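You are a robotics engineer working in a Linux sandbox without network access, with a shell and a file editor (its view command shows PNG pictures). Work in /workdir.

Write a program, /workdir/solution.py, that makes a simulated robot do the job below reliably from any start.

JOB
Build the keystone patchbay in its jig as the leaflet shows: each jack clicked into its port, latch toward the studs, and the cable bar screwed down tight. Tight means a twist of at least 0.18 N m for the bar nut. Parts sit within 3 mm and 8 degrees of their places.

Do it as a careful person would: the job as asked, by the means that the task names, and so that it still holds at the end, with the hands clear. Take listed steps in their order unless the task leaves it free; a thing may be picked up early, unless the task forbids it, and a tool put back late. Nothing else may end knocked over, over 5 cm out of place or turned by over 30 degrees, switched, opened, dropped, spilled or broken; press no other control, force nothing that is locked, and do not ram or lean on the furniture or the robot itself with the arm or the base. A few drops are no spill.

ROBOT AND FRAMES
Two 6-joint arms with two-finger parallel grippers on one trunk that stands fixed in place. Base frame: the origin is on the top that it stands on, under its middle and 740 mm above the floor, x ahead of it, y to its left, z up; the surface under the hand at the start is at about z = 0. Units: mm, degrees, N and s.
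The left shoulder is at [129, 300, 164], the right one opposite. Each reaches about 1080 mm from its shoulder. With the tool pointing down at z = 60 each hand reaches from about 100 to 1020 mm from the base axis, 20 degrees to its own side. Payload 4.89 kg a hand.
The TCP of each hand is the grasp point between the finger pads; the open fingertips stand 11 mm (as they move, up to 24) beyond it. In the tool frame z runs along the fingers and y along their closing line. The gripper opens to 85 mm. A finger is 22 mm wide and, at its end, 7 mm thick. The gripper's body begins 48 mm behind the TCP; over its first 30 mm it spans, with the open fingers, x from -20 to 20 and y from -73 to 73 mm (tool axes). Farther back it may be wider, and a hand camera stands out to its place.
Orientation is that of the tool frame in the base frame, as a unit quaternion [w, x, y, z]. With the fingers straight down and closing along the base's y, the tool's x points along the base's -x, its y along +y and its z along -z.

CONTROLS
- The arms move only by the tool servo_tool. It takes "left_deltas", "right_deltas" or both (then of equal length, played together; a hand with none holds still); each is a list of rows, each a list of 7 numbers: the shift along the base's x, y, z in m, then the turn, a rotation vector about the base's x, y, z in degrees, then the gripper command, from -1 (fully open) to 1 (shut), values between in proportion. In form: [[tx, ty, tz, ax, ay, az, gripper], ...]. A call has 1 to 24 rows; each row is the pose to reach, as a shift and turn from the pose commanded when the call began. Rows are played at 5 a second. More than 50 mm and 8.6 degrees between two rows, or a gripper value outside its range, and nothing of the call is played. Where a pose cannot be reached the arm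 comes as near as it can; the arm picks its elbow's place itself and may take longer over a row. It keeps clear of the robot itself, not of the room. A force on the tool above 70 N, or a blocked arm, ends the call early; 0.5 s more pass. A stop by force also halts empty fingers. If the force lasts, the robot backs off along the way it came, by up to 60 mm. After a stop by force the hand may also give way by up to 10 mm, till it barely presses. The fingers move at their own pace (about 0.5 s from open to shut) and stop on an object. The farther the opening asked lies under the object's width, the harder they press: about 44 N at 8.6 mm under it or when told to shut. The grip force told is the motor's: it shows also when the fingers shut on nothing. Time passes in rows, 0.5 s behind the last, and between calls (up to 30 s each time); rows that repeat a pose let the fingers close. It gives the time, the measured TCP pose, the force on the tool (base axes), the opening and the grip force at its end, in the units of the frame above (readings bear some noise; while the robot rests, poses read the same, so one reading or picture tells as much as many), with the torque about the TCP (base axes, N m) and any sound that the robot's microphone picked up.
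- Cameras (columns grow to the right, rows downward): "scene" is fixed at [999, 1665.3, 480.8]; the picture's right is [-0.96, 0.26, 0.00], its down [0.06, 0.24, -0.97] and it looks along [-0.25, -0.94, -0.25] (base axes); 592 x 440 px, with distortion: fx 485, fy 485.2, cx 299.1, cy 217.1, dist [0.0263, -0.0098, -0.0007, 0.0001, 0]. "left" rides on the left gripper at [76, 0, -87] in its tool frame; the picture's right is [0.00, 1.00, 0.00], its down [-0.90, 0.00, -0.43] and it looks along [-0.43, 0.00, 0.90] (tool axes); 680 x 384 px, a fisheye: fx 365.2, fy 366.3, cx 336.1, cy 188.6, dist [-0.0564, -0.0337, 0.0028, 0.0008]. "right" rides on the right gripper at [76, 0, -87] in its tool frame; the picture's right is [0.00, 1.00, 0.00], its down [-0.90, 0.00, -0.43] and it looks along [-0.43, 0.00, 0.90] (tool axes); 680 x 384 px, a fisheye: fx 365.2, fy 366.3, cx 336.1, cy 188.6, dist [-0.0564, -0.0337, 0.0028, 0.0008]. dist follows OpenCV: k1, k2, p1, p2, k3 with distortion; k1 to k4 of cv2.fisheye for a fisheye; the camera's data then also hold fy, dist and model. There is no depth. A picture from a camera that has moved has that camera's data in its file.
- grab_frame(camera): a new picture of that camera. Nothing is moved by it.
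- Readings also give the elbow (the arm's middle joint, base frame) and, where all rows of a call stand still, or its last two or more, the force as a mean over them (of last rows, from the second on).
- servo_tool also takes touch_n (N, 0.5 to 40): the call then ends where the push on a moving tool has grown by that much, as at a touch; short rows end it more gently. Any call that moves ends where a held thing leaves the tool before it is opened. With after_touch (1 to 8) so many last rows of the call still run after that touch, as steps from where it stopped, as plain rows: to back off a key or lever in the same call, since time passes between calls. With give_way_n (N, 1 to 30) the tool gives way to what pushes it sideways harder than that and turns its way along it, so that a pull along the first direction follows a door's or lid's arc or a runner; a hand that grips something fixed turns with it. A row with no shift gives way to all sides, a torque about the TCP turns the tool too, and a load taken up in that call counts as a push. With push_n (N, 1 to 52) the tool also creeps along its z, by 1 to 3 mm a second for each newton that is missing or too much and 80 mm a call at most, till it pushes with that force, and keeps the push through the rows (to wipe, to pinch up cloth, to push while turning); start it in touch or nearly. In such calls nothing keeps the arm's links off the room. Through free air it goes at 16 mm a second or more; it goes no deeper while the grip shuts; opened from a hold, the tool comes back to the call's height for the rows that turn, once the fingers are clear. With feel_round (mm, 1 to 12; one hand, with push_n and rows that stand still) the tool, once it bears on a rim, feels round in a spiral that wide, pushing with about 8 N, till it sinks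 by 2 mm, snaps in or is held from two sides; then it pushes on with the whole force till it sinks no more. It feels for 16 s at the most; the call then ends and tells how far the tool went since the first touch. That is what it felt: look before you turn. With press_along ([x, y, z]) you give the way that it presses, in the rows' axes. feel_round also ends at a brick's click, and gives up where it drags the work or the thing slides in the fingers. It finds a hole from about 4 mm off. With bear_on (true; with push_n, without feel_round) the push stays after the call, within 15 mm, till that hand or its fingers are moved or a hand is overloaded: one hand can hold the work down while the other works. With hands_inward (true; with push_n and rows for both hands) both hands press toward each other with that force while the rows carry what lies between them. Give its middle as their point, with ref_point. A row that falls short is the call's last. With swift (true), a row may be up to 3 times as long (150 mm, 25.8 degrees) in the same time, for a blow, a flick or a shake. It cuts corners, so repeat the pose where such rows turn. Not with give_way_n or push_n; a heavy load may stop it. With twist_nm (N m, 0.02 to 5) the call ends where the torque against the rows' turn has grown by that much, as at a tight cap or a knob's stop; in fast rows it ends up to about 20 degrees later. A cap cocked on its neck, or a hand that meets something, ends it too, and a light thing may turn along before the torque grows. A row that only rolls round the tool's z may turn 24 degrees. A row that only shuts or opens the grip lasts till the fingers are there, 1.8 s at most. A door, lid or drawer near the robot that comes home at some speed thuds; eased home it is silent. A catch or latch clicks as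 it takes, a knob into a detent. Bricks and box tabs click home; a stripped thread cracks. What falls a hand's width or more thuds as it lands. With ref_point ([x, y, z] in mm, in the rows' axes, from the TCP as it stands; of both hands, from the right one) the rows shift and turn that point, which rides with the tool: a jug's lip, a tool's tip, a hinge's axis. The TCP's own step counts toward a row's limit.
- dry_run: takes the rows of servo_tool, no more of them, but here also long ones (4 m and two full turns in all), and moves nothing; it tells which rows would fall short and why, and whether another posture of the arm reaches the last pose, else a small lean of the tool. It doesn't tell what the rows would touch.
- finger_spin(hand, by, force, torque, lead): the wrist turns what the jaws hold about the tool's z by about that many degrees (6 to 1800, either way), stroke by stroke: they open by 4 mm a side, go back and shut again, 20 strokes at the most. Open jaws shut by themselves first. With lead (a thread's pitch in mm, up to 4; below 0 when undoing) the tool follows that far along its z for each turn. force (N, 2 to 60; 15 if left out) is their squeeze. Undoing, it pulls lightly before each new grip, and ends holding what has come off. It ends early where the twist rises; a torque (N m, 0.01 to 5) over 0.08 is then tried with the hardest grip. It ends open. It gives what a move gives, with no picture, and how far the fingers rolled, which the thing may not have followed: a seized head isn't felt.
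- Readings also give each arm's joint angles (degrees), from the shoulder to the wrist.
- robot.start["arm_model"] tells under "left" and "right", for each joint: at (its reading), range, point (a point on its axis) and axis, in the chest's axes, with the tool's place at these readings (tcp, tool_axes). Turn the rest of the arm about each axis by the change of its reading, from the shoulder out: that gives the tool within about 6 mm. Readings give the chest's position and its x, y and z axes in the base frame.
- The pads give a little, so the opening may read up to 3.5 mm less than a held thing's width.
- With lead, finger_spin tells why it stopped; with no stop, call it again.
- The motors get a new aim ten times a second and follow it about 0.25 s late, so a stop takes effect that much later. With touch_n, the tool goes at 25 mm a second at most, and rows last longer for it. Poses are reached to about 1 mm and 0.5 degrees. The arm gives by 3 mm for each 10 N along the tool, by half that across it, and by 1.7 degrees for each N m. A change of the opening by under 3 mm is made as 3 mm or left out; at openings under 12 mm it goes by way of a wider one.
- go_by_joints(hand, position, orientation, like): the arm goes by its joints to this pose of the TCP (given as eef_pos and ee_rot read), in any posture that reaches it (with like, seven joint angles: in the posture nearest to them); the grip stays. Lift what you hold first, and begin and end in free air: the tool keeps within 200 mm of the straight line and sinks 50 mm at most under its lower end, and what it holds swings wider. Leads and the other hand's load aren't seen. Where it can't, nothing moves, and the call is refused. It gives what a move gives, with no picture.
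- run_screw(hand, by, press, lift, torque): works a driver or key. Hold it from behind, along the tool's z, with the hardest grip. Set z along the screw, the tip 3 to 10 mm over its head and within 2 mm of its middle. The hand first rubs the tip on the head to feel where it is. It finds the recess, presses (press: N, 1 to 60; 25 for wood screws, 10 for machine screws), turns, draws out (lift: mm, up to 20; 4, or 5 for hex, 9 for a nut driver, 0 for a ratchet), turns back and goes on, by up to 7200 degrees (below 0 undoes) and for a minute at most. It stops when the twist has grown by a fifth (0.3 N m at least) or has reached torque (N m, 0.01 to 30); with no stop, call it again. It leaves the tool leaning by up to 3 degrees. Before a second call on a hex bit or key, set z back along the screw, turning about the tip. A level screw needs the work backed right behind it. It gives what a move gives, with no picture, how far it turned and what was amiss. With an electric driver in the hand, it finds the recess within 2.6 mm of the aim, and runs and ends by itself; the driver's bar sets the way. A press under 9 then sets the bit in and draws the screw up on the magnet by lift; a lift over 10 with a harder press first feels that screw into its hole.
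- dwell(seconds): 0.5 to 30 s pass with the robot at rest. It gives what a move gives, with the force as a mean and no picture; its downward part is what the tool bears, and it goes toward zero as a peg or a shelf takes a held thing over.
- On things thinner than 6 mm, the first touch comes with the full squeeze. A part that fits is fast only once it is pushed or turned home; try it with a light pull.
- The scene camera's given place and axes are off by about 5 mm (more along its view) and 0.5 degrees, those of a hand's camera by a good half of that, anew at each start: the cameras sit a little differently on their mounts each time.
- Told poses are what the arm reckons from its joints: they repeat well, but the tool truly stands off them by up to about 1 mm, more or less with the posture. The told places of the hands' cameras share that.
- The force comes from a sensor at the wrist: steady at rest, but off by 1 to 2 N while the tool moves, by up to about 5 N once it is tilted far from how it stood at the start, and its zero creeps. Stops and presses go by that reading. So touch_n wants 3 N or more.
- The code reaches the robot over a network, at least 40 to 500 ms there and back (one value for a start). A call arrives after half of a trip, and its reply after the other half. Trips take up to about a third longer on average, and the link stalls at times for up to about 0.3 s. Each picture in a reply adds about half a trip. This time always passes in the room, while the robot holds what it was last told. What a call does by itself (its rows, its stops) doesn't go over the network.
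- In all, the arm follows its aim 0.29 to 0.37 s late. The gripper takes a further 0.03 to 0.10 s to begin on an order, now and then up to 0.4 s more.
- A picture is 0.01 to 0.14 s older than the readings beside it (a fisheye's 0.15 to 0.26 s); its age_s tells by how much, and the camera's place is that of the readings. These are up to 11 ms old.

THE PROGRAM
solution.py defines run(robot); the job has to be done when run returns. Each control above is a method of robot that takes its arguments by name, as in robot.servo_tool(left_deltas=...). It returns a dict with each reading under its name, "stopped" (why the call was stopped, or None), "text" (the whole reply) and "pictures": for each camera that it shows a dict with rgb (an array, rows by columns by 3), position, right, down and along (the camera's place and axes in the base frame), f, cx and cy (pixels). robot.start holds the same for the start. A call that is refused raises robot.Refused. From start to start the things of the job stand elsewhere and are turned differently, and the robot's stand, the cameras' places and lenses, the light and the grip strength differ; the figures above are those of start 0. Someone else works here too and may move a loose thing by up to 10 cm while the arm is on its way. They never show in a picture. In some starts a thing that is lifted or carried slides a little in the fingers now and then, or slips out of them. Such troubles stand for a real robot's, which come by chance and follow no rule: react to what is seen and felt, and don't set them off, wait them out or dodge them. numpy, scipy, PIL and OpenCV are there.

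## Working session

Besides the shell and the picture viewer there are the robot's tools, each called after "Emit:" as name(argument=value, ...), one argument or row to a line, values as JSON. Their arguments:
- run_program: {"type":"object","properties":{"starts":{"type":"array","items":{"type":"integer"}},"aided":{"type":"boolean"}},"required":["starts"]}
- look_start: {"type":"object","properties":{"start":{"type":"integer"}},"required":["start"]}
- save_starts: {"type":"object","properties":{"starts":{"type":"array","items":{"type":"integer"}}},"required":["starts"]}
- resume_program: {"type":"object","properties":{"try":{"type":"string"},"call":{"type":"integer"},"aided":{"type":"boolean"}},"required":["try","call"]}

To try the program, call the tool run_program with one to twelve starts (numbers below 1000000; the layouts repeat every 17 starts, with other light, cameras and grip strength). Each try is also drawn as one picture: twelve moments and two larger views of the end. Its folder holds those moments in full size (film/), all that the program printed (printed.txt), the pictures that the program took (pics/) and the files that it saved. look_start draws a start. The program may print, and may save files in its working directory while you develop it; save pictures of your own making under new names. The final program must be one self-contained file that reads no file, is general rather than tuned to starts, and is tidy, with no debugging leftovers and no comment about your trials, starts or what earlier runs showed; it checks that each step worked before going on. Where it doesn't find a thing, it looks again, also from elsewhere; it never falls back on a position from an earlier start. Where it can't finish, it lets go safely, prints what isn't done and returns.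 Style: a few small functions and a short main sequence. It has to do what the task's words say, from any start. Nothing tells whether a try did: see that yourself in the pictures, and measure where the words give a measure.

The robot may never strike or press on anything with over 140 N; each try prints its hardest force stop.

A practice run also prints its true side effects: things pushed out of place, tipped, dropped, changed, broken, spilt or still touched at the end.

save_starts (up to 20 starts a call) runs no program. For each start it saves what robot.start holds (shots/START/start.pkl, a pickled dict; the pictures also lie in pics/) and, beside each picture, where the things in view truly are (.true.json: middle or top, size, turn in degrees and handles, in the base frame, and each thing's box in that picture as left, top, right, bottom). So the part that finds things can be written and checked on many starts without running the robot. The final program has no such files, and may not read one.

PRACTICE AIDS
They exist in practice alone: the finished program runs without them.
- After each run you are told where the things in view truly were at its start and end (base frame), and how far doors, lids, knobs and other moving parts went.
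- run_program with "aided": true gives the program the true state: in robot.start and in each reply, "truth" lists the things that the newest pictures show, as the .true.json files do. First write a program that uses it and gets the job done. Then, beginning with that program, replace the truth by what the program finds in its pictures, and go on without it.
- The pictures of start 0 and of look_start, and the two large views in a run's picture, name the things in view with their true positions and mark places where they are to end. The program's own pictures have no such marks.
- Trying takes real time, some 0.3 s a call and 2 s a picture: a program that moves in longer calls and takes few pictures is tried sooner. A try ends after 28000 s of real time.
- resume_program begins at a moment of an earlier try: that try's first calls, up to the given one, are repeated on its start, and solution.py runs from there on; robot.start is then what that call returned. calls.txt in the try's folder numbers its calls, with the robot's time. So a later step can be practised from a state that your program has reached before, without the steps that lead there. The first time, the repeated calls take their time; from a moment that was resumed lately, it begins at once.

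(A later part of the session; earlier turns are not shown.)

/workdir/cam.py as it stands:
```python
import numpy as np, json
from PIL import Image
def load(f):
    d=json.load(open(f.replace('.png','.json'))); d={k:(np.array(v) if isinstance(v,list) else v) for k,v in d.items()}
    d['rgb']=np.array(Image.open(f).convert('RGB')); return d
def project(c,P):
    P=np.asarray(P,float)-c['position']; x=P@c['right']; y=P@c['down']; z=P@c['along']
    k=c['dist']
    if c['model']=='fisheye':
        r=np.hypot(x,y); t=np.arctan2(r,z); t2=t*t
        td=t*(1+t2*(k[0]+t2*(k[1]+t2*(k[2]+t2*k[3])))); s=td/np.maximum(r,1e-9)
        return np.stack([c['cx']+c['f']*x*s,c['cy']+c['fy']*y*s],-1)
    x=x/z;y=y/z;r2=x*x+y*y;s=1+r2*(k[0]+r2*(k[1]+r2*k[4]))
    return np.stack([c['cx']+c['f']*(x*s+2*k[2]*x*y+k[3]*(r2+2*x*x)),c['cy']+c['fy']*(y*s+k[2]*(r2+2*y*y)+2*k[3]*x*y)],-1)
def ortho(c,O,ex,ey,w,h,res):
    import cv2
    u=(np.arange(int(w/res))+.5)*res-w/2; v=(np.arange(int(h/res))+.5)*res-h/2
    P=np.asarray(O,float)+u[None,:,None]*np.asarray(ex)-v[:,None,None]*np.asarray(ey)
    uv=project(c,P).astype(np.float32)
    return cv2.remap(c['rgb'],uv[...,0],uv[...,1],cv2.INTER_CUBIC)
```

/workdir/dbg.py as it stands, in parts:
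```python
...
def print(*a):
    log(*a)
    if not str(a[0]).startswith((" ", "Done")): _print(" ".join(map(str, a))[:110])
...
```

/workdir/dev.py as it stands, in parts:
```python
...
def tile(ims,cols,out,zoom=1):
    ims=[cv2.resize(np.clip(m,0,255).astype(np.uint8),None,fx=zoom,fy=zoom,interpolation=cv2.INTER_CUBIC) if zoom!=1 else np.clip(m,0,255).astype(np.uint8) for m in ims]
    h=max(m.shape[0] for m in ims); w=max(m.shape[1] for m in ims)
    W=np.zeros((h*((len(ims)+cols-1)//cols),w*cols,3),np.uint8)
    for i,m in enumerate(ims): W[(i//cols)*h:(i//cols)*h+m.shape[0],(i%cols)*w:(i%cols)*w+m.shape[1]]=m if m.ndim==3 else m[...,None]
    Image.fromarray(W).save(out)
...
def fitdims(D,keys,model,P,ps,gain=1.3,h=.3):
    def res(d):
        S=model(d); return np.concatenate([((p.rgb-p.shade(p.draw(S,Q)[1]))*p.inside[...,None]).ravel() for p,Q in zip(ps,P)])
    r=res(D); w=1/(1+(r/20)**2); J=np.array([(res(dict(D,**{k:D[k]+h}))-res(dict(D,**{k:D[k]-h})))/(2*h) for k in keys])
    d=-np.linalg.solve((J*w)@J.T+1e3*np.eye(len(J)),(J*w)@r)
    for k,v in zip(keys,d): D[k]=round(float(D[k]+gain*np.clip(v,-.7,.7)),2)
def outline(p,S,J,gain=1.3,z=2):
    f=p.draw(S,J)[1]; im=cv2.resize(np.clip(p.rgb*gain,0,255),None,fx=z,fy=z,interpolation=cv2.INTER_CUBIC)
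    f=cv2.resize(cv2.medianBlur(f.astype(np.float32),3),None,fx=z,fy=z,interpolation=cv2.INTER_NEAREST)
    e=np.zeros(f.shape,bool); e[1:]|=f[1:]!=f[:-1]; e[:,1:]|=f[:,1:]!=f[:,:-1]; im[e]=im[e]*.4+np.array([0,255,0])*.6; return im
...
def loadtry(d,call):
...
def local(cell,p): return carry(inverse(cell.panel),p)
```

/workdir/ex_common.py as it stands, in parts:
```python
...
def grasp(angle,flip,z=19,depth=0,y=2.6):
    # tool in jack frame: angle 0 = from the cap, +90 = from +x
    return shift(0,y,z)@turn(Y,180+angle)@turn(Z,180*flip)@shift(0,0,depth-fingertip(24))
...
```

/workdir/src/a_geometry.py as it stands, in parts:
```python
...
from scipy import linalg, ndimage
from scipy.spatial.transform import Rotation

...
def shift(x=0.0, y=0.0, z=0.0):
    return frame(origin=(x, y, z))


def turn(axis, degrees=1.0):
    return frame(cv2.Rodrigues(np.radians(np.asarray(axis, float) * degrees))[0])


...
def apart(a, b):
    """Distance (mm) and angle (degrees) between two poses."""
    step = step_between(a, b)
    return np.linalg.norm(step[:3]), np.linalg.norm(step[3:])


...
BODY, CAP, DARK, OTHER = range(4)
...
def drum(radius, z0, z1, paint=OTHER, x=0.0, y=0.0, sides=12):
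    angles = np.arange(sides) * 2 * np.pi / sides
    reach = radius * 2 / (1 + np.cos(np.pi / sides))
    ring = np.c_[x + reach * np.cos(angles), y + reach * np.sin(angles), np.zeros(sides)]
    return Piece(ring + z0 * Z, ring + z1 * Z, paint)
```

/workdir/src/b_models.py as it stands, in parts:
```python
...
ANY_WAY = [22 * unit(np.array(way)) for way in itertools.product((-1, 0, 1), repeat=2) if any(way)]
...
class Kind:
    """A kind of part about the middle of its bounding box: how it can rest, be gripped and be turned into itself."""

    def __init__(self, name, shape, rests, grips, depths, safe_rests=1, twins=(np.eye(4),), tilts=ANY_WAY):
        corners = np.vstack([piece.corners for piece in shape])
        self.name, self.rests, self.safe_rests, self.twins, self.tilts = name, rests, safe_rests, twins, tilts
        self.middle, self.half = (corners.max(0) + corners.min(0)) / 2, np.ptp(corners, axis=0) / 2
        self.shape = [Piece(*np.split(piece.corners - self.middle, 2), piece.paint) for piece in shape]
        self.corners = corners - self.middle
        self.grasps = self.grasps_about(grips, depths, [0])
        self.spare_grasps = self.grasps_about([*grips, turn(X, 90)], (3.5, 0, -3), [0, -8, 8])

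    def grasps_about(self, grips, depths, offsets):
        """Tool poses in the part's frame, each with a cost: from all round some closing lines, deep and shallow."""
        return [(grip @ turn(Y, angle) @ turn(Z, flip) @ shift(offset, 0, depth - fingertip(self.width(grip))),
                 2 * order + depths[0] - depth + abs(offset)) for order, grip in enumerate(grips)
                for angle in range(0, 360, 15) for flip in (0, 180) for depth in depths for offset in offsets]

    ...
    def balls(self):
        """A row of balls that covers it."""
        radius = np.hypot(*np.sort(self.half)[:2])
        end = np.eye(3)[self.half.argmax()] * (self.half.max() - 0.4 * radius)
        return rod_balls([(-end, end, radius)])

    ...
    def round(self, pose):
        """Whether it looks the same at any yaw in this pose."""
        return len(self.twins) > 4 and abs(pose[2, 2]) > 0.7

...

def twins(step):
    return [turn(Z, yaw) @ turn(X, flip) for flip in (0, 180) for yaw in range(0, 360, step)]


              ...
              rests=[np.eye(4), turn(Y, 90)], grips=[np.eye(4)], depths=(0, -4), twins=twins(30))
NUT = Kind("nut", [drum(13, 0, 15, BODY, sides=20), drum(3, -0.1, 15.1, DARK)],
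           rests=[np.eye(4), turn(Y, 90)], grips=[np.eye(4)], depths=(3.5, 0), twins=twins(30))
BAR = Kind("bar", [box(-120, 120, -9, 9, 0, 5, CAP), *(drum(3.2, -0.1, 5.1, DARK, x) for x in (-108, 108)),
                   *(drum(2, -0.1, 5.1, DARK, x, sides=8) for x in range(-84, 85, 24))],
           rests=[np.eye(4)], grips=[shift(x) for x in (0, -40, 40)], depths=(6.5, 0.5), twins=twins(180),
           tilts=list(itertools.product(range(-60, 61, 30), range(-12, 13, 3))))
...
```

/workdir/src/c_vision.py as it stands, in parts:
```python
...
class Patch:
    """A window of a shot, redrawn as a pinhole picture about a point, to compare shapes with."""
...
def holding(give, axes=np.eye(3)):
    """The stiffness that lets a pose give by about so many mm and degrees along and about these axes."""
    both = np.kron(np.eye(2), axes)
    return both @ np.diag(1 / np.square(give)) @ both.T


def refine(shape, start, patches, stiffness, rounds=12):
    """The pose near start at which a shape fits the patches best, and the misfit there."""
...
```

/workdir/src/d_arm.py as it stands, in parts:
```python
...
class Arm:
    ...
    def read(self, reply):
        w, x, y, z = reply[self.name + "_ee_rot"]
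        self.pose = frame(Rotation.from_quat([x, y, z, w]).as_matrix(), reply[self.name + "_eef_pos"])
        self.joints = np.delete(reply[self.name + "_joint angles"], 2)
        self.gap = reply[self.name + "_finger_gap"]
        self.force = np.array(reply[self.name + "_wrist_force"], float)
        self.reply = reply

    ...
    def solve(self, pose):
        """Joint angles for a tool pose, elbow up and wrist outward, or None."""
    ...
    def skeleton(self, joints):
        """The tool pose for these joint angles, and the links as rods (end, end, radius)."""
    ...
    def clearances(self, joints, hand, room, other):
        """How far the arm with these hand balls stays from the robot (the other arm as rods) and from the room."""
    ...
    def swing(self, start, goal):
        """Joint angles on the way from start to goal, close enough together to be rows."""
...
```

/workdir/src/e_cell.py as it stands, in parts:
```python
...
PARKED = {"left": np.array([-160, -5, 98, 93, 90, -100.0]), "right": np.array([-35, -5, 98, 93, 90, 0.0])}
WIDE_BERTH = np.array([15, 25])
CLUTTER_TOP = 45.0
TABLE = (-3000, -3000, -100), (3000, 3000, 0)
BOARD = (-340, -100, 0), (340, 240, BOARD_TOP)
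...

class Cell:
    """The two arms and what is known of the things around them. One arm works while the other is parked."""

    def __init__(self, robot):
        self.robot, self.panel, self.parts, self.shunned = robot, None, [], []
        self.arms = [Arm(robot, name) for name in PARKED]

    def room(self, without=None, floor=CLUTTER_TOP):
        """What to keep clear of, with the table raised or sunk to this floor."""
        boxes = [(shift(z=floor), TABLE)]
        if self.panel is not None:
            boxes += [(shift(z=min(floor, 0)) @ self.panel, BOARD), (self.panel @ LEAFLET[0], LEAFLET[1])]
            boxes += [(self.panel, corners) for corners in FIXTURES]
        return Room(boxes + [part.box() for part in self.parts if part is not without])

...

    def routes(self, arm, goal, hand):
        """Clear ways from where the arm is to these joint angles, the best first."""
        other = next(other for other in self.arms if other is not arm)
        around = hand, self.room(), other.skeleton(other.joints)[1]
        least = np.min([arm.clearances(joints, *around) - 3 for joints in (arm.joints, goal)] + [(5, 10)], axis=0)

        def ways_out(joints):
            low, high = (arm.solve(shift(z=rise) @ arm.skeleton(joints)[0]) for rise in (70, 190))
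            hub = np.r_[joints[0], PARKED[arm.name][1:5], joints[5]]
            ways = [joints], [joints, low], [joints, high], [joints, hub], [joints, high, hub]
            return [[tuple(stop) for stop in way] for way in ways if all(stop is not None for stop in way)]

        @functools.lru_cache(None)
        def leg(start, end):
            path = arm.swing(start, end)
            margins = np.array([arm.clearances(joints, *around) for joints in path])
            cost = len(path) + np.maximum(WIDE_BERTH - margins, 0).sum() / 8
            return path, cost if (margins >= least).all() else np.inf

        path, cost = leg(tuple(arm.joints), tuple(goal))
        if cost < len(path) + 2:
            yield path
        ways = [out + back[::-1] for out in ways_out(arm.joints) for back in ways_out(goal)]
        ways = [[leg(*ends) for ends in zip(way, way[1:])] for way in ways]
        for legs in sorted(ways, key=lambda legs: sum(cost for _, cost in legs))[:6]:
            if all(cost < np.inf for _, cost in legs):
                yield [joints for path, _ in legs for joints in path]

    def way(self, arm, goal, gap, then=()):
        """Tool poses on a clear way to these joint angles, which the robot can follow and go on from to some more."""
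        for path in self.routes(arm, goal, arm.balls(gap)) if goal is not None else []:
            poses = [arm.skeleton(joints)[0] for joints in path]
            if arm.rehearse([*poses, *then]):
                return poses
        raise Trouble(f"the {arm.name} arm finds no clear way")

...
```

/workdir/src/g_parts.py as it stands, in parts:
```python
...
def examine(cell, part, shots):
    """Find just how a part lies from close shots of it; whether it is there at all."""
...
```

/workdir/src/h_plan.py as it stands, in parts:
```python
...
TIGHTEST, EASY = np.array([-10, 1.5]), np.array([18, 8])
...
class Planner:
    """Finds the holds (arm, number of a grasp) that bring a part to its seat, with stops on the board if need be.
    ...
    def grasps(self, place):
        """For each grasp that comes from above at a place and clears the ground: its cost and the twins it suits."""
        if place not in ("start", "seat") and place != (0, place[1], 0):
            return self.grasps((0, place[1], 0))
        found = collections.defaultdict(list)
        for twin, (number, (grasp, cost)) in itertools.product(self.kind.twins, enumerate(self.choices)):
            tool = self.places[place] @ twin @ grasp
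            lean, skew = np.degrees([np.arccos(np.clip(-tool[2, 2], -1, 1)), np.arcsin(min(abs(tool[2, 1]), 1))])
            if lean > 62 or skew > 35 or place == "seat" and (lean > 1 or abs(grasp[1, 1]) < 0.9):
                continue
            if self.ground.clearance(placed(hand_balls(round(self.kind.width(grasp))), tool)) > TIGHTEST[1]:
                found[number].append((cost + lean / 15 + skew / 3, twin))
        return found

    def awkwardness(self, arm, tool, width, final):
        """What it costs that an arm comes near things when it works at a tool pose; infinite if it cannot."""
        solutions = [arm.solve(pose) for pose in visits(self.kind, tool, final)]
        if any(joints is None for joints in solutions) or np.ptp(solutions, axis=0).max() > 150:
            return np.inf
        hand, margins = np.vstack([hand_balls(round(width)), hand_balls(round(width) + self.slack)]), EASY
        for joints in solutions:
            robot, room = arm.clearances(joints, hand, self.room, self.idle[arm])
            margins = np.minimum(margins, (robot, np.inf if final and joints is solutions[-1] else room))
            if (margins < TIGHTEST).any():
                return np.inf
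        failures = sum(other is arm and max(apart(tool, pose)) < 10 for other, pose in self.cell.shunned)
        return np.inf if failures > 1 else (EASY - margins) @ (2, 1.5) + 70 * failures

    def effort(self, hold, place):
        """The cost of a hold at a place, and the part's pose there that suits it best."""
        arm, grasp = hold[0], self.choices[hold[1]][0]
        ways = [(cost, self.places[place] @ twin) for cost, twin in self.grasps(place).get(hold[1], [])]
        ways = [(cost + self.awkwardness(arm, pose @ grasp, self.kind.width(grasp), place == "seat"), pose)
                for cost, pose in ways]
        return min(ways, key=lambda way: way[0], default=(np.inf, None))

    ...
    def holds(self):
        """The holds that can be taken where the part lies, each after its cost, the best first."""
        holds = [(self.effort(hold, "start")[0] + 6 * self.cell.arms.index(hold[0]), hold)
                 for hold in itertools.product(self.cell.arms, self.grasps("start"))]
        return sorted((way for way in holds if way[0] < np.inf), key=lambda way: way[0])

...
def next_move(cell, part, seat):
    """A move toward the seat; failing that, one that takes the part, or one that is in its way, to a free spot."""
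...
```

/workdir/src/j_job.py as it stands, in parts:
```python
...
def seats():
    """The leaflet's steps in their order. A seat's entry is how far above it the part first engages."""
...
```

View /workdir/v/a.png

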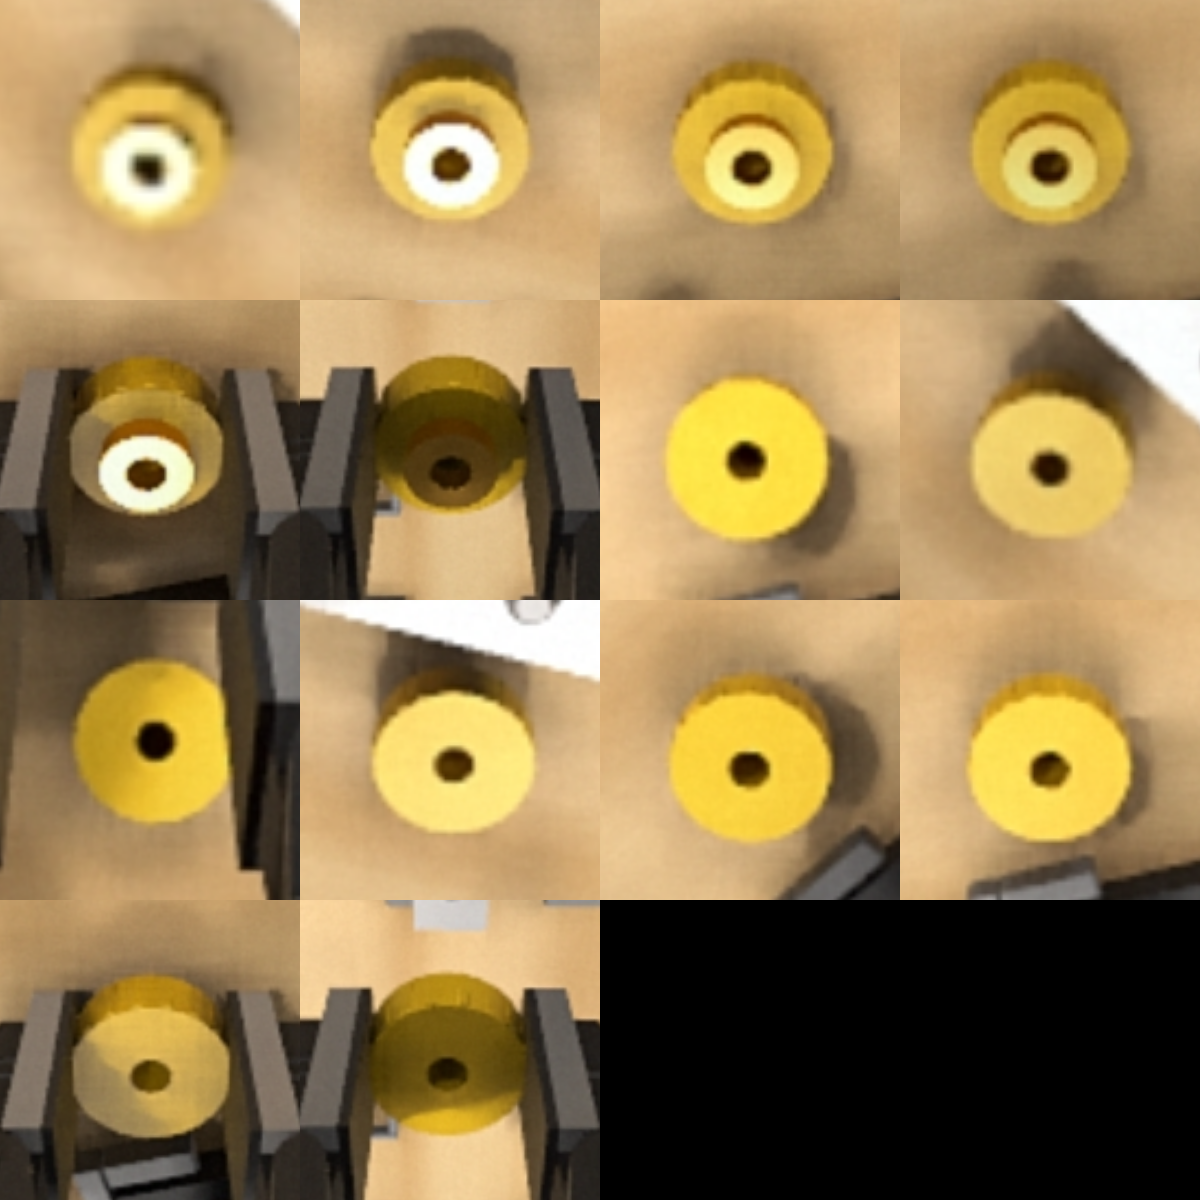

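```bash
cd /workdir; cat > n2.py <<'E'
from dev import *
cell,S=loadtry('runs/027_start20',700)
def model(d): return [drum(d['R'],d['h']-7.5,7.5,BODY,sides=24),drum(d['r'],-7.5,d['h']-7.5,BODY,sides=20),drum(d['b'],-7.6,7.6,DARK)]
D=dict(R=13,r=7.5,h=5,b=3)
sets=[((675,679,683,687),shift(394,376,15.5)@turn(X,180)),((713,716,720,724),shift(419,413,15.5))]
for it in range(8):
    ps=[];P=[]
    for i,(ks,pose) in enumerate(sets):
        pa=[Patch(S[k],pose[:3,3],(44,44),3) for k in ks]
        pose,m=refine(model(D),pose,pa,holding((5,5,1e-3,1e-3,1e-3,1e-3))); sets[i]=(ks,pose); ps+=pa;P+=[pose]*len(pa)
    fitdims(D,list(D),model,P,ps); print(D,[s[1][:3,3] for s in sets])
tile([outline(p,model(D),Q,1.0) for p,Q in zip(ps,P)],4,'v/a.png')
E
OMP_NUM_THREADS=1 python3 n2.py; ls /workdir/start0/pics; ls v | head -50
```

```text
{'R': 13.08, 'r': 7.57, 'h': 5.58, 'b': 3.11} [array([393.99, 375.97,  15.5 ]), array([418.63, 413.44,  15.5 ])]
{'R': 13.1, 'r': 7.62, 'h': 5.83, 'b': 3.15} [array([393.95, 376.01,  15.5 ]), array([418.63, 413.45,  15.5 ])]
{'R': 13.1, 'r': 7.66, 'h': 5.97, 'b': 3.15} [array([393.92, 376.06,  15.5 ]), array([418.64, 413.45,  15.5 ])]
{'R': 13.1, 'r': 7.69, 'h': 5.99, 'b': 3.15} [array([393.9 , 376.09,  15.5 ]), array([418.64, 413.45,  15.5 ])]
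{'R': 13.11, 'r': 7.7, 'h': 6.01, 'b': 3.15} [array([393.89, 376.11,  15.5 ]), array([418.64, 413.45,  15.5 ])]
{'R': 13.1, 'r': 7.7, 'h': 6.01, 'b': 3.15} [array([393.88, 376.13,  15.5 ]), array([418.64, 413.45,  15.5 ])]
{'R': 13.1, 'r': 7.7, 'h': 6.01, 'b': 3.15} [array([393.88, 376.13,  15.49]), array([418.64, 413.45,  15.49])]
{'R': 13.1, 'r': 7.7, 'h': 6.01, 'b': 3.15} [array([393.88, 376.13,  15.49]), array([418.64, 413.45,  15.49])]
000_left.json
000_left.png
000_right.json
000_right.png
000_scene.json
000_scene.png
a.png
a0.png
a1.png
a1_0.9.png
a1_1.2.png
a2.2_0.9.png
a2.2_1.2.png
b.png
h.png
```

View /workdir/v/a.png

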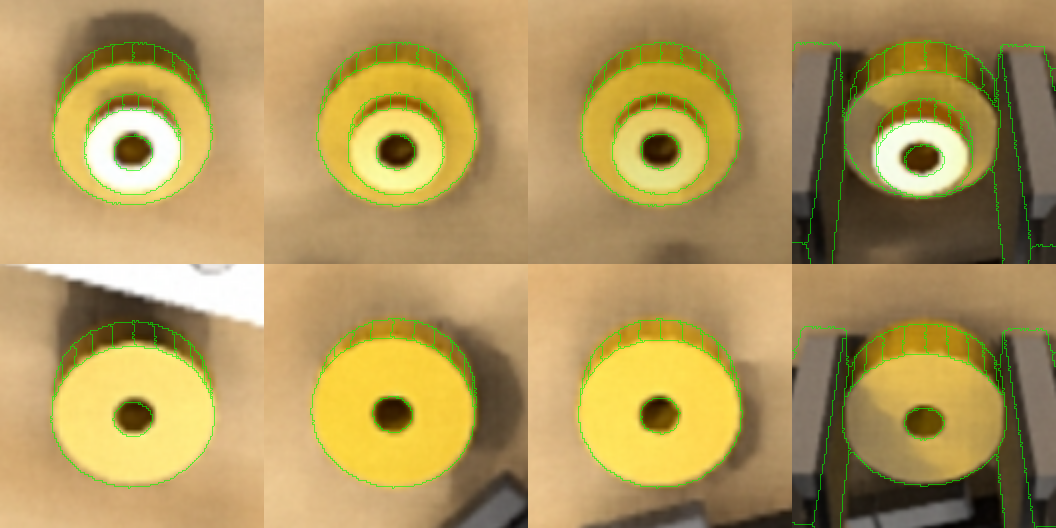

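```bash
cd /workdir; cp -r src src_v2; python3 - <<'E'
import re
def sub(f,a,b):
    s=open(f).read(); assert s.count(a)==1,(f,a,s.count(a)); open(f,'w').write(s.replace(a,b))
f='src/b_models.py'
sub(f,"def __init__(self, name, shape, rests, grips, depths, safe_rests=1, twins=(np.eye(4),), tilts=ANY_WAY):",
      "def __init__(self, name, shape, rests, grips, depths, offsets=(0,), safe_rests=1, twins=(np.eye(4),),\n                 tilts=ANY_WAY):")
sub(f,"self.grasps_about(grips, depths, [0])","self.grasps_about(grips, depths, offsets)")
sub(f,"abs(pose[2, 2]) > 0.7","abs(pose[2, 2]) > 0.9")
sub(f,"""def twins(step):
    return [turn(Z, yaw) @ turn(X, flip) for flip in (0, 180) for yaw in range(0, 360, step)]""",
"""def twins(step, flips=(0, 180)):
    return [turn(Z, yaw) @ turn(X, flip) for flip in flips for yaw in range(0, 360, step)]""")
sub(f,"""NUT = Kind("nut", [drum(13, 0, 15, BODY, sides=20), drum(3, -0.1, 15.1, DARK)],
           rests=[np.eye(4), turn(Y, 90)], grips=[np.eye(4)], depths=(3.5, 0), twins=twins(30))""",
"""NUT = Kind("nut", [drum(13, 6, 15, BODY, sides=20), drum(7.6, 0, 6, sides=16), drum(3.1, -0.1, 15.1, DARK)],
           rests=[np.eye(4), turn(Y, 90), turn(Y, 47.5), turn(Y, 180)], grips=[shift(z=3)], depths=(6.5, 3, 0),
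           offsets=(0, -8, 8), safe_rests=2, twins=twins(30, [0]))""")
E
sed -n '/^ 10[0-9]/,/^ 20[0-9]/p' runs/027_start21/log.txt | cut -c1-200 | head -60
```

```text
 101    238  seen_at [-0.2  0.2  0.   0.   0.  -0.1] | panel jack true-est [0.5 0.  0.3] tilt 0 est 0
 103    244    servo_ {'touch_n': 6} z 46.5 F [-0.1, 0.6, -0.3] Tz -0.02 gap 40.5 
 105    246  held gap 24.8 | panel jack true-est [ 0.5 -0.1  0.6] tilt 0 est 0
 105    246  seen_at [-0.2 -0.   0.   0.  -0.   1. ] | panel jack true-est [ 0.7 -0.   0.3] tilt 0 est 0
 109    253  held gap 24.8 | panel jack true-est [ 0.7 -0.4  0.5] tilt 3 est 0
 109    253  seen_at [-0.  -0.6 -0.  -0.   0.  -2. ] | panel jack true-est [0.7 0.2 0.5] tilt 3 est 0
 109    253  panel [ 0.4 -0.8  0.  -0.   0.   0.2]
 112    260    servo_ {'touch_n': 5} z 55.0 F [-0.1, 0.2, 0.8] Tz -0.01 gap 24.8 touch
 113    262    servo_ {'touch_n': 22} z 53.7 F [-0.2, 0.9, 0.8] Tz -0.01 gap 24.3 touch
 114    278    servo_ {'push_n': 34, 'feel_round': 3} z 41.4 F [0.4, 0.5, 1.4] Tz -0.02 gap 24.3 stopped in row 6 (left hand): it sank and bears again, or is held from two sides; the commanded pose is
 117    282  panel [ 0.2 -1.5  0.  -0.   0.   0.2]
 117    282     seated [-0.5  0.5  0.4 -0.  -0.  -0. ] 0.81
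 117    282  Done: the blue jack in port 1.
 117    282  LOCATE the blue jack in port 2
 123    294  examine blue True [309.1 -84.   16.3] flat | panel jack true-est [-0.5 -0.1  0.9] tilt 90 est 90
 123    294  MOVE blue left [309.1 -84.   16.3] -> [-0.  72.  23.7] lean 45 45 width 24.6 
 123    294  Trouble with the blue jack in port 2: the left arm finds no clear way.
 123    294  LOCATE the blue jack in port 2
 129    308  examine blue True [309.1 -83.9  16.3] flat | panel jack true-est [-0.6 -0.   0.9] tilt 90 est 90
 129    308  MOVE blue left [309.1 -83.9  16.3] -> [-0.  72.  23.7] lean 45 45 width 24.6 
 131    318  Trouble with the blue jack in port 2: the left arm finds no clear way.
 131    318  LOCATE the blue jack in port 2
 137    326  examine blue True [309.2 -84.1  16.3] flat | panel jack true-est [-0.3 -0.1  0.9] tilt 90 est 90
 137    326  MOVE blue left [309.2 -84.1  16.3] -> [-0.  72.  23.7] lean 30 60 width 24.6 
 140    340  Trouble with the blue jack in port 2: the left arm finds no clear way.
 140    340  LOCATE the blue jack in port 2
 146    350  examine blue True [309.4 -83.8  16.3] flat | panel jack true-est [-0.4  0.3  0.9] tilt 90 est 90
 146    350  MOVE blue left [309.4 -83.8  16.3] -> [45.  72.  23.7] lean 30 60 width 24.6 
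 148    362  Trouble with the blue jack in port 2: the left arm finds no clear way.
 148    362  LOCATE the blue jack in port 2
 154    372  examine blue True [309.6 -84.   16.3] flat | panel jack true-est [-0.1  0.3  0.9] tilt 90 est 90
 154    372  MOVE blue left [309.6 -84.   16.3] -> [90.  72.  23.7] lean 30 60 width 24.6 
 156    385  Trouble with the blue jack in port 2: the left arm finds no clear way.
 156    385  LOCATE the blue jack in port 2
 162    394  examine blue True [309.4 -84.   16.3] flat | panel jack true-est [-0.3  0.1  0.9] tilt 90 est 90
 162    394  MOVE blue left [309.4 -84.   16.3] -> [90.  72.  23.7] lean 30 60 width 24.6 
 164    408  Trouble with the blue jack in port 2: the left arm finds no clear way.
 164    408  LOCATE the blue jack in port 2
 170    418  examine blue True [309.4 -83.9  16.3] flat | panel jack true-est [-0.3  0.3  0.9] tilt 90 est 90
 170    418  MOVE blue left [309.4 -83.9  16.3] -> [-135.    72.    23.7] lean 30 60 width 24.6 
 172    433  Trouble with the blue jack in port 2: the left arm finds no clear way.
 172    433  LOCATE the blue jack in port 2
 178    442  examine blue True [309.5 -83.9  16.3] flat | panel jack true-est [-0.3  0.3  0.9] tilt 90 est 90
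 178    442  MOVE blue left [309.5 -83.9  16.3] -> [-135.    72.    23.7] lean 30 60 width 24.6 
 180    456  Trouble with the blue jack in port 2: the left arm finds no clear way.
 180    456  LOCATE the blue jack in port 2
 186    466  examine blue True [309.5 -83.8  16.3] flat | panel jack true-est [-0.3  0.3  0.9] tilt 90 est 90
 186    466  MOVE blue left [309.5 -83.8  16.3] -> [180.   72.   23.7] lean 30 60 width 24.6 
 188    480  Trouble with the blue jack in port 2: the left arm finds no clear way.
 188    480  LOCATE the blue jack in port 2
 194    490  examine blue True [309.5 -83.9  16.3] flat | panel jack true-est [-0.3  0.3  0.9] tilt 90 est 90
 194    490  MOVE blue left [309.5 -83.9  16.3] -> [180.   72.   23.7] lean 30 60 width 24.6 
 196    504  Trouble with the blue jack in port 2: the left arm finds no clear way.
 196    504  Trouble: the left arm finds no clear way.
 196    504  Not done: the blue jack in port 2, the orange jack in port 3, the orange jack in port 7, the green jack in port 4, the green jack in port 8, the red jack in port 6, the white jack in port
```

```bash
cd /workdir; cat > r1.py <<'E'
from dev import *
shots,marks=pickle.load(open('runs/027_start21/data.pkl','rb'))
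for v in shots:
    if 117<=v['call']<=200: print(v['call'],v['name'],v['pose'][:3,3],[(n,j.round()) for n,j in v['joints']])
cell,S=loadtry('runs/027_start21',123)
L=[a for a in cell.arms if a.name=='left'][0]; R=[a for a in cell.arms if a.name=='right'][0]
print([a.name for a in cell.arms], L.limits, R.limits)
for call in (123,194):
  cell,S=loadtry('runs/027_start21',call)
  L=[a for a in cell.arms if a.name=='left'][0]; R=[a for a in cell.arms if a.name=='right'][0]
  for A,B in((L,R),(R,L)):
    print(call,A.name,A.joints,A.clearances(A.joints,A.balls(85),cell.room(),B.skeleton(B.joints)[1]), len(list(cell.routes(A,PARKED[A.name],A.balls(85)))))
E
OMP_NUM_THREADS=1 python3 r1.py; sed -n '115,135p' runs/027_start21/calls.txt | cut -c1-200
```

```text
117 left [320.5 401.5 101.3] [('left', array([ -26.,  -30.,  148.,  116.,   91., -162.])), ('right', array([-35.,  -5.,  98.,  93.,  90.,  -0.]))]
120 left [-11.9 182.6  94.8] [('left', array([  74.,  -34.,  151.,  117.,   90., -166.])), ('right', array([-35.,  -5.,  98.,  93.,  90.,  -0.]))]
123 left [-12.6 180.6  94.3] [('left', array([ 74., -34., 151., 117.,  90., -46.])), ('right', array([-35.,  -5.,  98.,  93.,  90.,  -0.]))]
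126 left [-14.5 180.2  87.3] [('left', array([ 75., -33., 152., 120.,  90., -45.])), ('right', array([-35.,  -5.,  98.,  93.,  90.,  -0.]))]
129 left [-14.9 182.   86.9] [('left', array([  75.,  -33.,  152.,  119.,   90., -165.])), ('right', array([-35.,  -5.,  98.,  93.,  90.,  -0.]))]
134 left [-14.9 182.3  87.2] [('left', array([  75.,  -33.,  152.,  119.,   90., -165.])), ('right', array([-35.,  -5.,  98.,  93.,  90.,  -0.]))]
137 left [-15.4 180.4  87. ] [('left', array([ 76., -32., 152., 120.,  90., -44.])), ('right', array([-35.,  -5.,  98.,  93.,  90.,  -0.]))]
143 left [-14.9 182.1  86.9] [('left', array([ 75., -33., 152., 119.,  90., 165.])), ('right', array([-35.,  -5.,  98.,  93.,  90.,  -0.]))]
146 left [-13.8 180.7  86.8] [('left', array([ 75., -32., 152., 119.,  90.,  45.])), ('right', array([-35.,  -5.,  98.,  93.,  90.,  -0.]))]
151 left [-15.  181.7  87.4] [('left', array([ 75., -33., 152., 119.,  90., 165.])), ('right', array([-35.,  -5.,  98.,  93.,  90.,  -0.]))]
154 left [-13.7 179.6  87.2] [('left', array([ 75., -32., 152., 119.,  90.,  45.])), ('right', array([-35.,  -5.,  98.,  93.,  90.,  -0.]))]
159 left [-14.5 180.9  87.5] [('left', array([ 75., -33., 152., 119.,  90., 165.])), ('right', array([-35.,  -5.,  98.,  93.,  90.,  -0.]))]
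162 left [-13.6 180.4  86.8] [('left', array([ 75., -33., 152., 120.,  90.,  45.])), ('right', array([-35.,  -5.,  98.,  93.,  90.,  -0.]))]
167 left [-14.9 181.8  87.3] [('left', array([ 75., -33., 152., 119.,  90., 165.])), ('right', array([-35.,  -5.,  98.,  93.,  90.,  -0.]))]
170 left [-14.1 180.7  87.1] [('left', array([ 75., -33., 152., 119.,  90.,  45.])), ('right', array([-35.,  -5.,  98.,  93.,  90.,  -0.]))]
175 left [-14.3 181.7  87.2] [('left', array([ 75., -33., 152., 119.,  90., 165.])), ('right', array([-35.,  -5.,  98.,  93.,  90.,  -0.]))]
178 left [-13.9 180.3  87.1] [('left', array([ 75., -33., 152., 120.,  90.,  45.])), ('right', array([-35.,  -5.,  98.,  93.,  90.,  -0.]))]
183 left [-14.9 182.2  87.2] [('left', array([ 75., -34., 152., 119.,  90., 165.])), ('right', array([-35.,  -5.,  98.,  93.,  90.,  -0.]))]
186 left [-14.  180.2  87.1] [('left', array([ 75., -32., 152., 119.,  90.,  45.])), ('right', array([-35.,  -5.,  98.,  93.,  90.,  -0.]))]
191 left [-14.5 181.5  87.1] [('left', array([ 75., -33., 152., 119.,  90., 165.])), ('right', array([-35.,  -5.,  98.,  93.,  90.,  -0.]))]
194 left [-13.6 180.6  87. ] [('left', array([ 75., -33., 152., 120.,  90.,  45.])), ('right', array([-35.,  -5.,  98.,  93.,  90.,  -0.]))]
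['left', 'right'] [[-168.  168.]
 [ -93.  110.]
 [   4.  162.]
 [ -64.  271.]
 [-168.  168.]
 [-173.  173.]] [[-168.  168.]
 [ -93.  110.]
 [   4.  162.]
 [ -64.  271.]
 [-168.  168.]
 [-173.  173.]]
123 left [ 74.3 -33.9 151.3 117.4  89.9 -45.8] [50.9 34. ] 7
123 right [-35.1  -4.9  97.9  92.8  89.9  -0.1] [75.35 34.  ] 7
194 left [ 74.8 -32.7 152.1 119.5  90.1  44.8] [47.79 31.33] 7
194 right [-35.1  -4.9  97.9  92.8  89.9  -0.1] [75.35 34.  ] 7
115 279.9 s servo_tool
116 282.0 s servo_tool
117 282.4 s grab_frame
118 283.6 s dry_run
119 287.9 s servo_tool
120 288.3 s grab_frame
121 289.1 s dry_run
122 293.9 s servo_tool
123 294.3 s grab_frame
124 300.3 s dry_run
125 301.8 s servo_tool
126 302.3 s grab_frame
127 303.0 s dry_run
128 307.8 s servo_tool
129 308.2 s grab_frame
130 315.5 s servo_tool
131 317.6 s servo_tool
132 318.1 s dry_run
133 319.9 s servo_tool
134 320.3 s grab_frame
135 321.0 s dry_run
```

```bash
cd /workdir; cat > r2.py <<'E'
from dev import *
cell,S=loadtry('runs/027_start21',123)
L=[a for a in cell.arms if a.name=='left'][0]; R=[a for a in cell.arms if a.name=='right'][0]
seat=list(seats())[1]
part=min([p for p in cell.parts if p.colour=='blue' and not p.fitted],key=lambda p:np.linalg.norm(local(cell,p.pose[:3,3])[:2]-(309,-84)))
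print(examine(cell,part,[S[120],S[123]]),part.pose[:3,3])
pl=Planner(cell,part,seat)
for c,h in pl.holds()[:12]:
    m=pl.effort(h,'start')[1]@pl.choices[h[1]][0]; print(round(c,1),h[0].name,h[0].solve(shift(z=60)@m))
print([(round(c),h[0].name) for c,h in pl.holds()])
m=next_move(cell,part,seat); hover=shift(z=60)@m.start@m.grasp; g=m.arm.solve(hover); print(m.arm.name,g)
around=L.balls(85),cell.room(),R.skeleton(R.joints)[1]
print(L.clearances(g,*around),L.clearances(L.joints,*around))
for j in L.swing(L.joints,g): print(j,L.clearances(j,*around))
for rise in (60,130,250):
    print(rise,L.solve(shift(z=rise)@m.start@m.grasp))
j=L.solve(shift(z=60)@L.skeleton(L.joints)[0]); print('risen',j, L.clearances(j,*around))
E
OMP_NUM_THREADS=1 python3 r2.py; tail -5 runs/027_start21/calls.txt
```

```text
True [-14.49 181.02  16.1 ]
2.1 left [ 85.58 -18.46 141.97 111.23  98.68 -34.75]
2.1 left [ 85.58 -18.46 141.97 111.23  98.68 145.25]
4.0 left [ 85.66 -18.65 141.57 110.63  98.67 -34.67]
4.0 left [ 85.66 -18.65 141.57 110.63  98.67 145.33]
6.2 left [ 63.92 -28.15 146.77 105.91  81.97  31.76]
6.2 left [  63.92  -28.15  146.77  105.91   81.97 -148.24]
7.0 left [ 85.75 -18.84 141.17 110.03  98.65 -34.58]
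7.0 left [ 85.75 -18.84 141.17 110.03  98.65 145.42]
7.9 left [ 75.51 -33.97 150.01 116.04  90.   134.24]
7.9 left [ 75.51 -33.97 150.01 116.04  90.   -45.76]
8.0 left [  63.82  -28.4   146.39  105.26   81.99 -148.34]
8.0 left [ 63.82 -28.4  146.39 105.26  81.99  31.66]
[(2, 'left'), (2, 'left'), (4, 'left'), (4, 'left'), (6, 'left'), (6, 'left'), (7, 'left'), (7, 'left'), (8, 'left'), (8, 'left'), (8, 'left'), (8, 'left'), (8, 'right'), (8, 'right'), (9, 'left'), (9, 'left'), (9, 'left'), (9, 'left'), (10, 'left'), (10, 'left'), (10, 'right'), (10, 'right'), (11, 'left'), (11, 'left'), (12, 'left'), (12, 'left'), (12, 'right'), (12, 'right'), (13, 'right'), (13, 'right'), (13, 'left'), (13, 'left'), (14, 'right'), (14, 'right'), (16, 'left'), (16, 'left'), (17, 'right'), (17, 'right'), (17, 'left'), (17, 'left'), (18, 'left'), (18, 'left'), (19, 'right'), (19, 'right'), (23, 'left'), (23, 'left'), (24, 'right'), (24, 'right'), (25, 'right'), (25, 'right'), (29, 'left'), (29, 'left'), (33, 'left'), (33, 'left'), (47, 'left'), (47, 'left'), (48, 'right'), (48, 'right'), (49, 'right'), (49, 'right'), (51, 'right'), (51, 'right'), (52, 'right'), (52, 'right'), (53, 'right'), (53, 'right'), (54, 'right'), (54, 'right'), (54, 'right'), (54, 'right'), (55, 'right'), (55, 'right'), (57, 'right'), (57, 'right'), (57, 'right'), (57, 'right'), (60, 'left'), (60, 'left'), (60, 'left'), (60, 'left'), (62, 'left'), (62, 'left'), (67, 'left'), (67, 'left')]
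left [ 95.63   6.18 124.16  88.3  107.81 161.26]
[11.09 34.  ] [50.9 34. ]
[ 75.09 -32.42 150.29 116.32  90.56 -38.13] [47.98 34.  ]
[ 75.88 -30.93 149.29 115.24  91.23 -30.46] [46.39 34.  ]
[ 76.67 -29.45 148.28 114.17  91.89 -22.79] [46.19 34.  ]
[ 77.46 -27.96 147.28 113.09  92.55 -15.12] [47.36 34.  ]
[ 78.25 -26.48 146.27 112.01  93.22  -7.46] [49.91 34.  ]
[ 79.04 -24.99 145.27 110.93  93.88   0.21] [53.77 34.  ]
[ 79.83 -23.51 144.26 109.86  94.54   7.88] [53.86 34.  ]
[ 80.62 -22.02 143.26 108.78  95.21  15.55] [47.06 33.93]
[ 81.41 -20.54 142.25 107.7   95.87  23.22] [40.31 32.31]
[ 82.2  -19.06 141.25 106.62  96.53  30.89] [33.67 30.65]
[ 82.99 -17.57 140.24 105.55  97.2   38.56] [27.16 29.02]
[ 83.78 -16.09 139.24 104.47  97.86  46.23] [20.87 27.5 ]
[ 84.57 -14.6  138.23 103.39  98.52  53.89] [14.85 26.17]
[ 85.36 -13.12 137.23 102.31  99.19  61.56] [ 9.2  25.09]
[ 86.15 -11.63 136.22 101.24  99.85  69.23] [ 4.03 24.21]
[ 86.94 -10.15 135.22 100.16 100.51  76.9 ] [-0.51 22.86]
[ 87.73  -8.67 134.21  99.08 101.18  84.57] [-4.27 21.82]
[ 88.52  -7.18 133.21  98.   101.84  92.24] [-7.08 21.16]
[ 89.31  -5.7  132.2   96.93 102.5   99.91] [-8.86 20.92]
[ 90.1   -4.21 131.2   95.85 103.17 107.58] [-9.32 21.13]
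[ 90.89  -2.73 130.19  94.77 103.83 115.25] [-8.5  21.82]
[ 91.68  -1.24 129.19  93.69 104.5  122.91] [-6.46 22.98]
[ 92.47   0.24 128.18  92.61 105.16 130.58] [-3.27 24.62]
[ 93.26   1.73 127.18  91.54 105.82 138.25] [ 0.95 26.7 ]
[ 94.05   3.21 126.17  90.46 106.49 145.92] [ 6.03 29.19]
[ 94.84   4.69 125.17  89.38 107.15 153.59] [11.2  32.05]
[ 95.63   6.18 124.16  88.3  107.81 161.26] [11.09 34.  ]
60 [ 95.63   6.18 124.16  88.3  107.81 161.26]
130 [ 95.63  -0.06 118.42  76.33 107.81 161.26]
250 [ 95.63  -5.7  105.11  57.38 107.81 161.26]
risen [ 74.3  -39.25 143.54 104.29  89.9  -45.8 ] [69.26 34.  ]
192 484.6 s dry_run
193 489.5 s servo_tool
194 489.9 s grab_frame
195 499.4 s dry_run
196 503.5 s servo_tool
```

```bash
cd /workdir; python3 - <<'E'
def sub(f,a,b):
    s=open(f).read(); assert s.count(a)==1,(f,a,s.count(a)); open(f,'w').write(s.replace(a,b))
f='src/e_cell.py'
s=open(f).read()
i=s.index("    def routes(self"); j=s.index("    def way(self")
s=s[:i]+'''    def routes(self, arm, goal, hand):
        """Clear ways from where the arm is to these joint angles, the best first."""
        other = next(other for other in self.arms if other is not arm)
        around = hand, self.room(), other.skeleton(other.joints)[1]
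        least = np.min([arm.clearances(joints, *around) - 3 for joints in (arm.joints, goal)] + [(5, 10)], axis=0)
        stops = [stop for stop in waypoints(arm, goal) if (arm.clearances(stop, *around) >= WIDE_BERTH / 2).all()]
        stops, legs = np.array([arm.joints, goal, *stops]), {}
        costs = 3 + np.abs(stops[:, None] - stops).max(-1) / 5
        for _ in range(250):
            lengths, before = csgraph.dijkstra(costs, indices=0, return_predecessors=True)
            if np.isinf(lengths[1]):
                return
            way = [(before[1], 1)]
            while way[0][0]:
                way.insert(0, (before[way[0][0]], way[0][0]))
            untried = [leg for leg in way if leg not in legs]
            for leg in untried:
                legs[leg] = arm.swing(*stops[list(leg)])
                margins = np.array([arm.clearances(joints, *around) for joints in legs[leg]])
                costs[leg] += np.maximum(WIDE_BERTH - margins, 0).sum() / 8 if (margins >= least).all() else np.inf
            if not untried:
                yield [joints for leg in way for joints in legs[leg]]
                costs[tuple(zip(*way))] += 40

'''+s[j:]
open(f,'w').write(s)
sub(f,"for path in self.routes(arm, goal, arm.balls(gap)) if goal is not None else []:","for path in itertools.islice(self.routes(arm, goal, arm.balls(gap)), 0 if goal is None else 5):")
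sub(f,'''class Cell:''','''def waypoints(arm, goal):
    """Joint angles that an arm may pass on its way to a goal: above both ends, drawn up, and scattered about those."""
    ends = np.array([arm.joints, goal])
    stops = [arm.solve(shift(z=rise) @ arm.skeleton(joints)[0]) for joints in ends for rise in (70, 190)]
    stops = [stop for stop in stops if stop is not None]
    stops += [np.r_[swing, PARKED[arm.name][1:5], roll] for swing, roll in ends[:, ::5]]
    scatter = np.repeat(stops, 10, 0) + DICE.normal(0, (30, 10, 10, 10, 5, 0), (10 * len(stops), 6))
    scatter[::2, 5] = DICE.uniform(*sorted(ends[:, 5]), 5 * len(stops))
    return stops + [stop for stop in (arm.solve(arm.skeleton(joints)[0]) for joints in scatter) if stop is not None]


class Cell:''')
sub(f,"CLUTTER_TOP = 45.0\n","DICE = np.random.default_rng(0)\nCLUTTER_TOP = 45.0\n")
sub('src/a_geometry.py',"from scipy.spatial.transform","from scipy.sparse import csgraph\nfrom scipy.spatial.transform")
f='src/h_plan.py'
sub(f,'''        failures = sum(other is arm and max(apart(tool, pose)) < 10 for other, pose in self.cell.shunned)
        return np.inf if failures > 1 else (EASY - margins) @ (2, 1.5) + 70 * failures''',
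'''        failures = [apart(tool, pose) for other, pose in self.cell.shunned if other is arm]
        alike, nearby = sum(max(gap) < 10 for gap in failures), sum(distance < 25 for distance, _ in failures)
        return np.inf if alike > 1 else (EASY - margins) @ (2, 1.5) + 60 * alike + 10 * nearby''')
sub(f,'''            if lean > 62 or skew > 35 or place == "seat" and (lean > 1 or abs(grasp[1, 1]) < 0.9):''',
'''            square = lean < 1 and abs(grasp[1, 1]) > 0.9 and (self.kind is BAR or abs(grasp[0, 3]) < 1)
            if lean > 62 or skew > 35 or place == "seat" and not square:''')
E
cat > r3.py <<'E'
from dev import *
cell,S=loadtry('runs/027_start21',123)
L=[a for a in cell.arms if a.name=='left'][0]; R=[a for a in cell.arms if a.name=='right'][0]
g=np.array([95.63,6.18,124.16,88.3,107.81,161.26])
for a,b in ((L.joints,g),(g,PARKED['left']),(g,np.array([-26,-30,148,116,91,-162.])),(PARKED['left'],np.array([-26,-30,148,116,91,-162.]))):
  for _ in range(3):
    L.joints=a; t=time.time(); p=next(cell.routes(L,b,L.balls(41)),None); print(None if p is None else len(p),round(time.time()-t,2))
E
OMP_NUM_THREADS=1 python3 r3.py
```

```text
28 0.25
29 0.32
30 0.27
None 6.03
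85 5.96
None 6.07
44 0.32
63 2.27
53 1.87
29 0.04
29 0.04
29 0.05
```

```bash
cd /workdir; python3 - <<'E'
def sub(f,a,b):
    s=open(f).read(); assert s.count(a)==1,(f,a,s.count(a)); open(f,'w').write(s.replace(a,b))
f='src/e_cell.py'
s=open(f).read()
i=s.index("    def routes(self"); j=s.index("    def way(self")
s=s[:i]+'''    def routes(self, arm, goal, hand):
        """Clear ways from where the arm is to these joint angles, the best first."""
        other = next(other for other in self.arms if other is not arm)
        around = hand, self.room(), other.skeleton(other.joints)[1]
        least = np.min([arm.clearances(joints, *around) - 3 for joints in (arm.joints, goal)] + [(5, 10)], axis=0)

        def closeness(start, end):
            total = 0
            for joints in DICE.permutation(np.linspace(start, end, int(np.abs(end - start).max() / 3) + 2)):
                margins = arm.clearances(joints, *around)
                if (margins < least).any():
                    return np.inf
                total += np.maximum(WIDE_BERTH - margins, 0).sum() / 16
            return total

        stops = [stop for stop in waypoints(arm, goal) if (arm.clearances(stop, *around) >= WIDE_BERTH / 2).all()]
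        stops, tried = np.array([arm.joints, goal, *stops]), set()
        costs = 3 + np.abs(stops[:, None] - stops).max(-1) / 5
        for _ in range(2000):
            lengths, before = csgraph.dijkstra(costs, indices=0, return_predecessors=True)
            if np.isinf(lengths[1]):
                return
            way = [(before[1], 1)]
            while way[0][0]:
                way.insert(0, (before[way[0][0]], way[0][0]))
            leg = min(set(way) - tried, key=min, default=None)
            if leg:
                tried.add(leg)
                costs[leg] += closeness(*stops[list(leg)])
            else:
                yield [joints for start, end in way for joints in arm.swing(stops[start], stops[end])]
                costs[tuple(zip(*way))] += 40

'''+s[j:]
open(f,'w').write(s)
E
sed -i 's/range(3):/range(8):/' r3.py; OMP_NUM_THREADS=1 python3 r3.py | tr '\n' ';'
```

```text
28 0.23;32 0.24;33 0.27;33 0.23;28 0.19;28 0.24;28 0.2;27 0.19;None 1.27;58 0.27;72 0.75;None 1.63;None 2.1;65 0.35;73 0.76;58 0.48;63 1.24;36 0.33;39 0.44;54 0.5;39 0.36;None 1.66;49 0.23;38 0.11;29 0.05;29 0.05;29 0.05;29 0.06;29 0.05;29 0.05;29 0.05;29 0.05;
```

```bash
cd /workdir; cat > r4.py <<'E'
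from dev import *
cell,S=loadtry('runs/027_start21',123)
L=[a for a in cell.arms if a.name=='left'][0]; R=[a for a in cell.arms if a.name=='right'][0]
g=np.array([95.63,6.18,124.16,88.3,107.81,161.26]); L.joints=g
around=L.balls(41),cell.room(),R.skeleton(R.joints)[1]
for k in range(6):
    for d in (-30,-15,-5,5,15,30):
        j=g.copy(); j[k]+=d; print(k,d,L.clearances(j,*around).round(),end=' | ')
    print()
for rise in (30,70,130,190):
    j=L.solve(shift(z=rise)@L.skeleton(g)[0]); print(rise,L.clearances(j,*around))
print(L.skeleton(g)[0])
E
OMP_NUM_THREADS=1 python3 r4.py
```

```text
0 -30 [39. 27.] | 0 -15 [-50.  27.] | 0 -5 [-21.  27.] | 0 5 [14. 27.] | 0 15 [22. 27.] | 0 30 [57. 27.] | 
1 -30 [46. 34.] | 1 -15 [13. 34.] | 1 -5 [14. 34.] | 1 5 [-2.  4.] | 1 15 [-20. -57.] | 1 30 [ -36. -105.] | 
2 -30 [-55.  34.] | 2 -15 [-43.  34.] | 2 -5 [-10.  34.] | 2 5 [27. 10.] | 2 15 [ 29. -31.] | 2 30 [-66. -63.] | 
3 -30 [11. 34.] | 3 -15 [11. 34.] | 3 -5 [11. 34.] | 3 5 [11. 19.] | 3 15 [-3. 11.] | 3 30 [-38.  13.] | 
4 -30 [11. 14.] | 4 -15 [11. 14.] | 4 -5 [11. 21.] | 4 5 [11. 31.] | 4 15 [-3. 34.] | 4 30 [-24.  34.] | 
5 -30 [11. 19.] | 5 -15 [11. 23.] | 5 -5 [11. 26.] | 5 5 [11. 26.] | 5 15 [10. 23.] | 5 30 [-7. 19.] | 
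30 [11.23 34.  ]
70 [ 6.45 34.  ]
130 [-1.66 34.  ]
190 [-9.65 34.  ]
[[ -0.37  -0.85   0.37 -25.64]
 [ -0.6    0.52   0.6  162.64]
 [ -0.71   0.    -0.71  94.7 ]
 [  0.     0.     0.     1.  ]]
```

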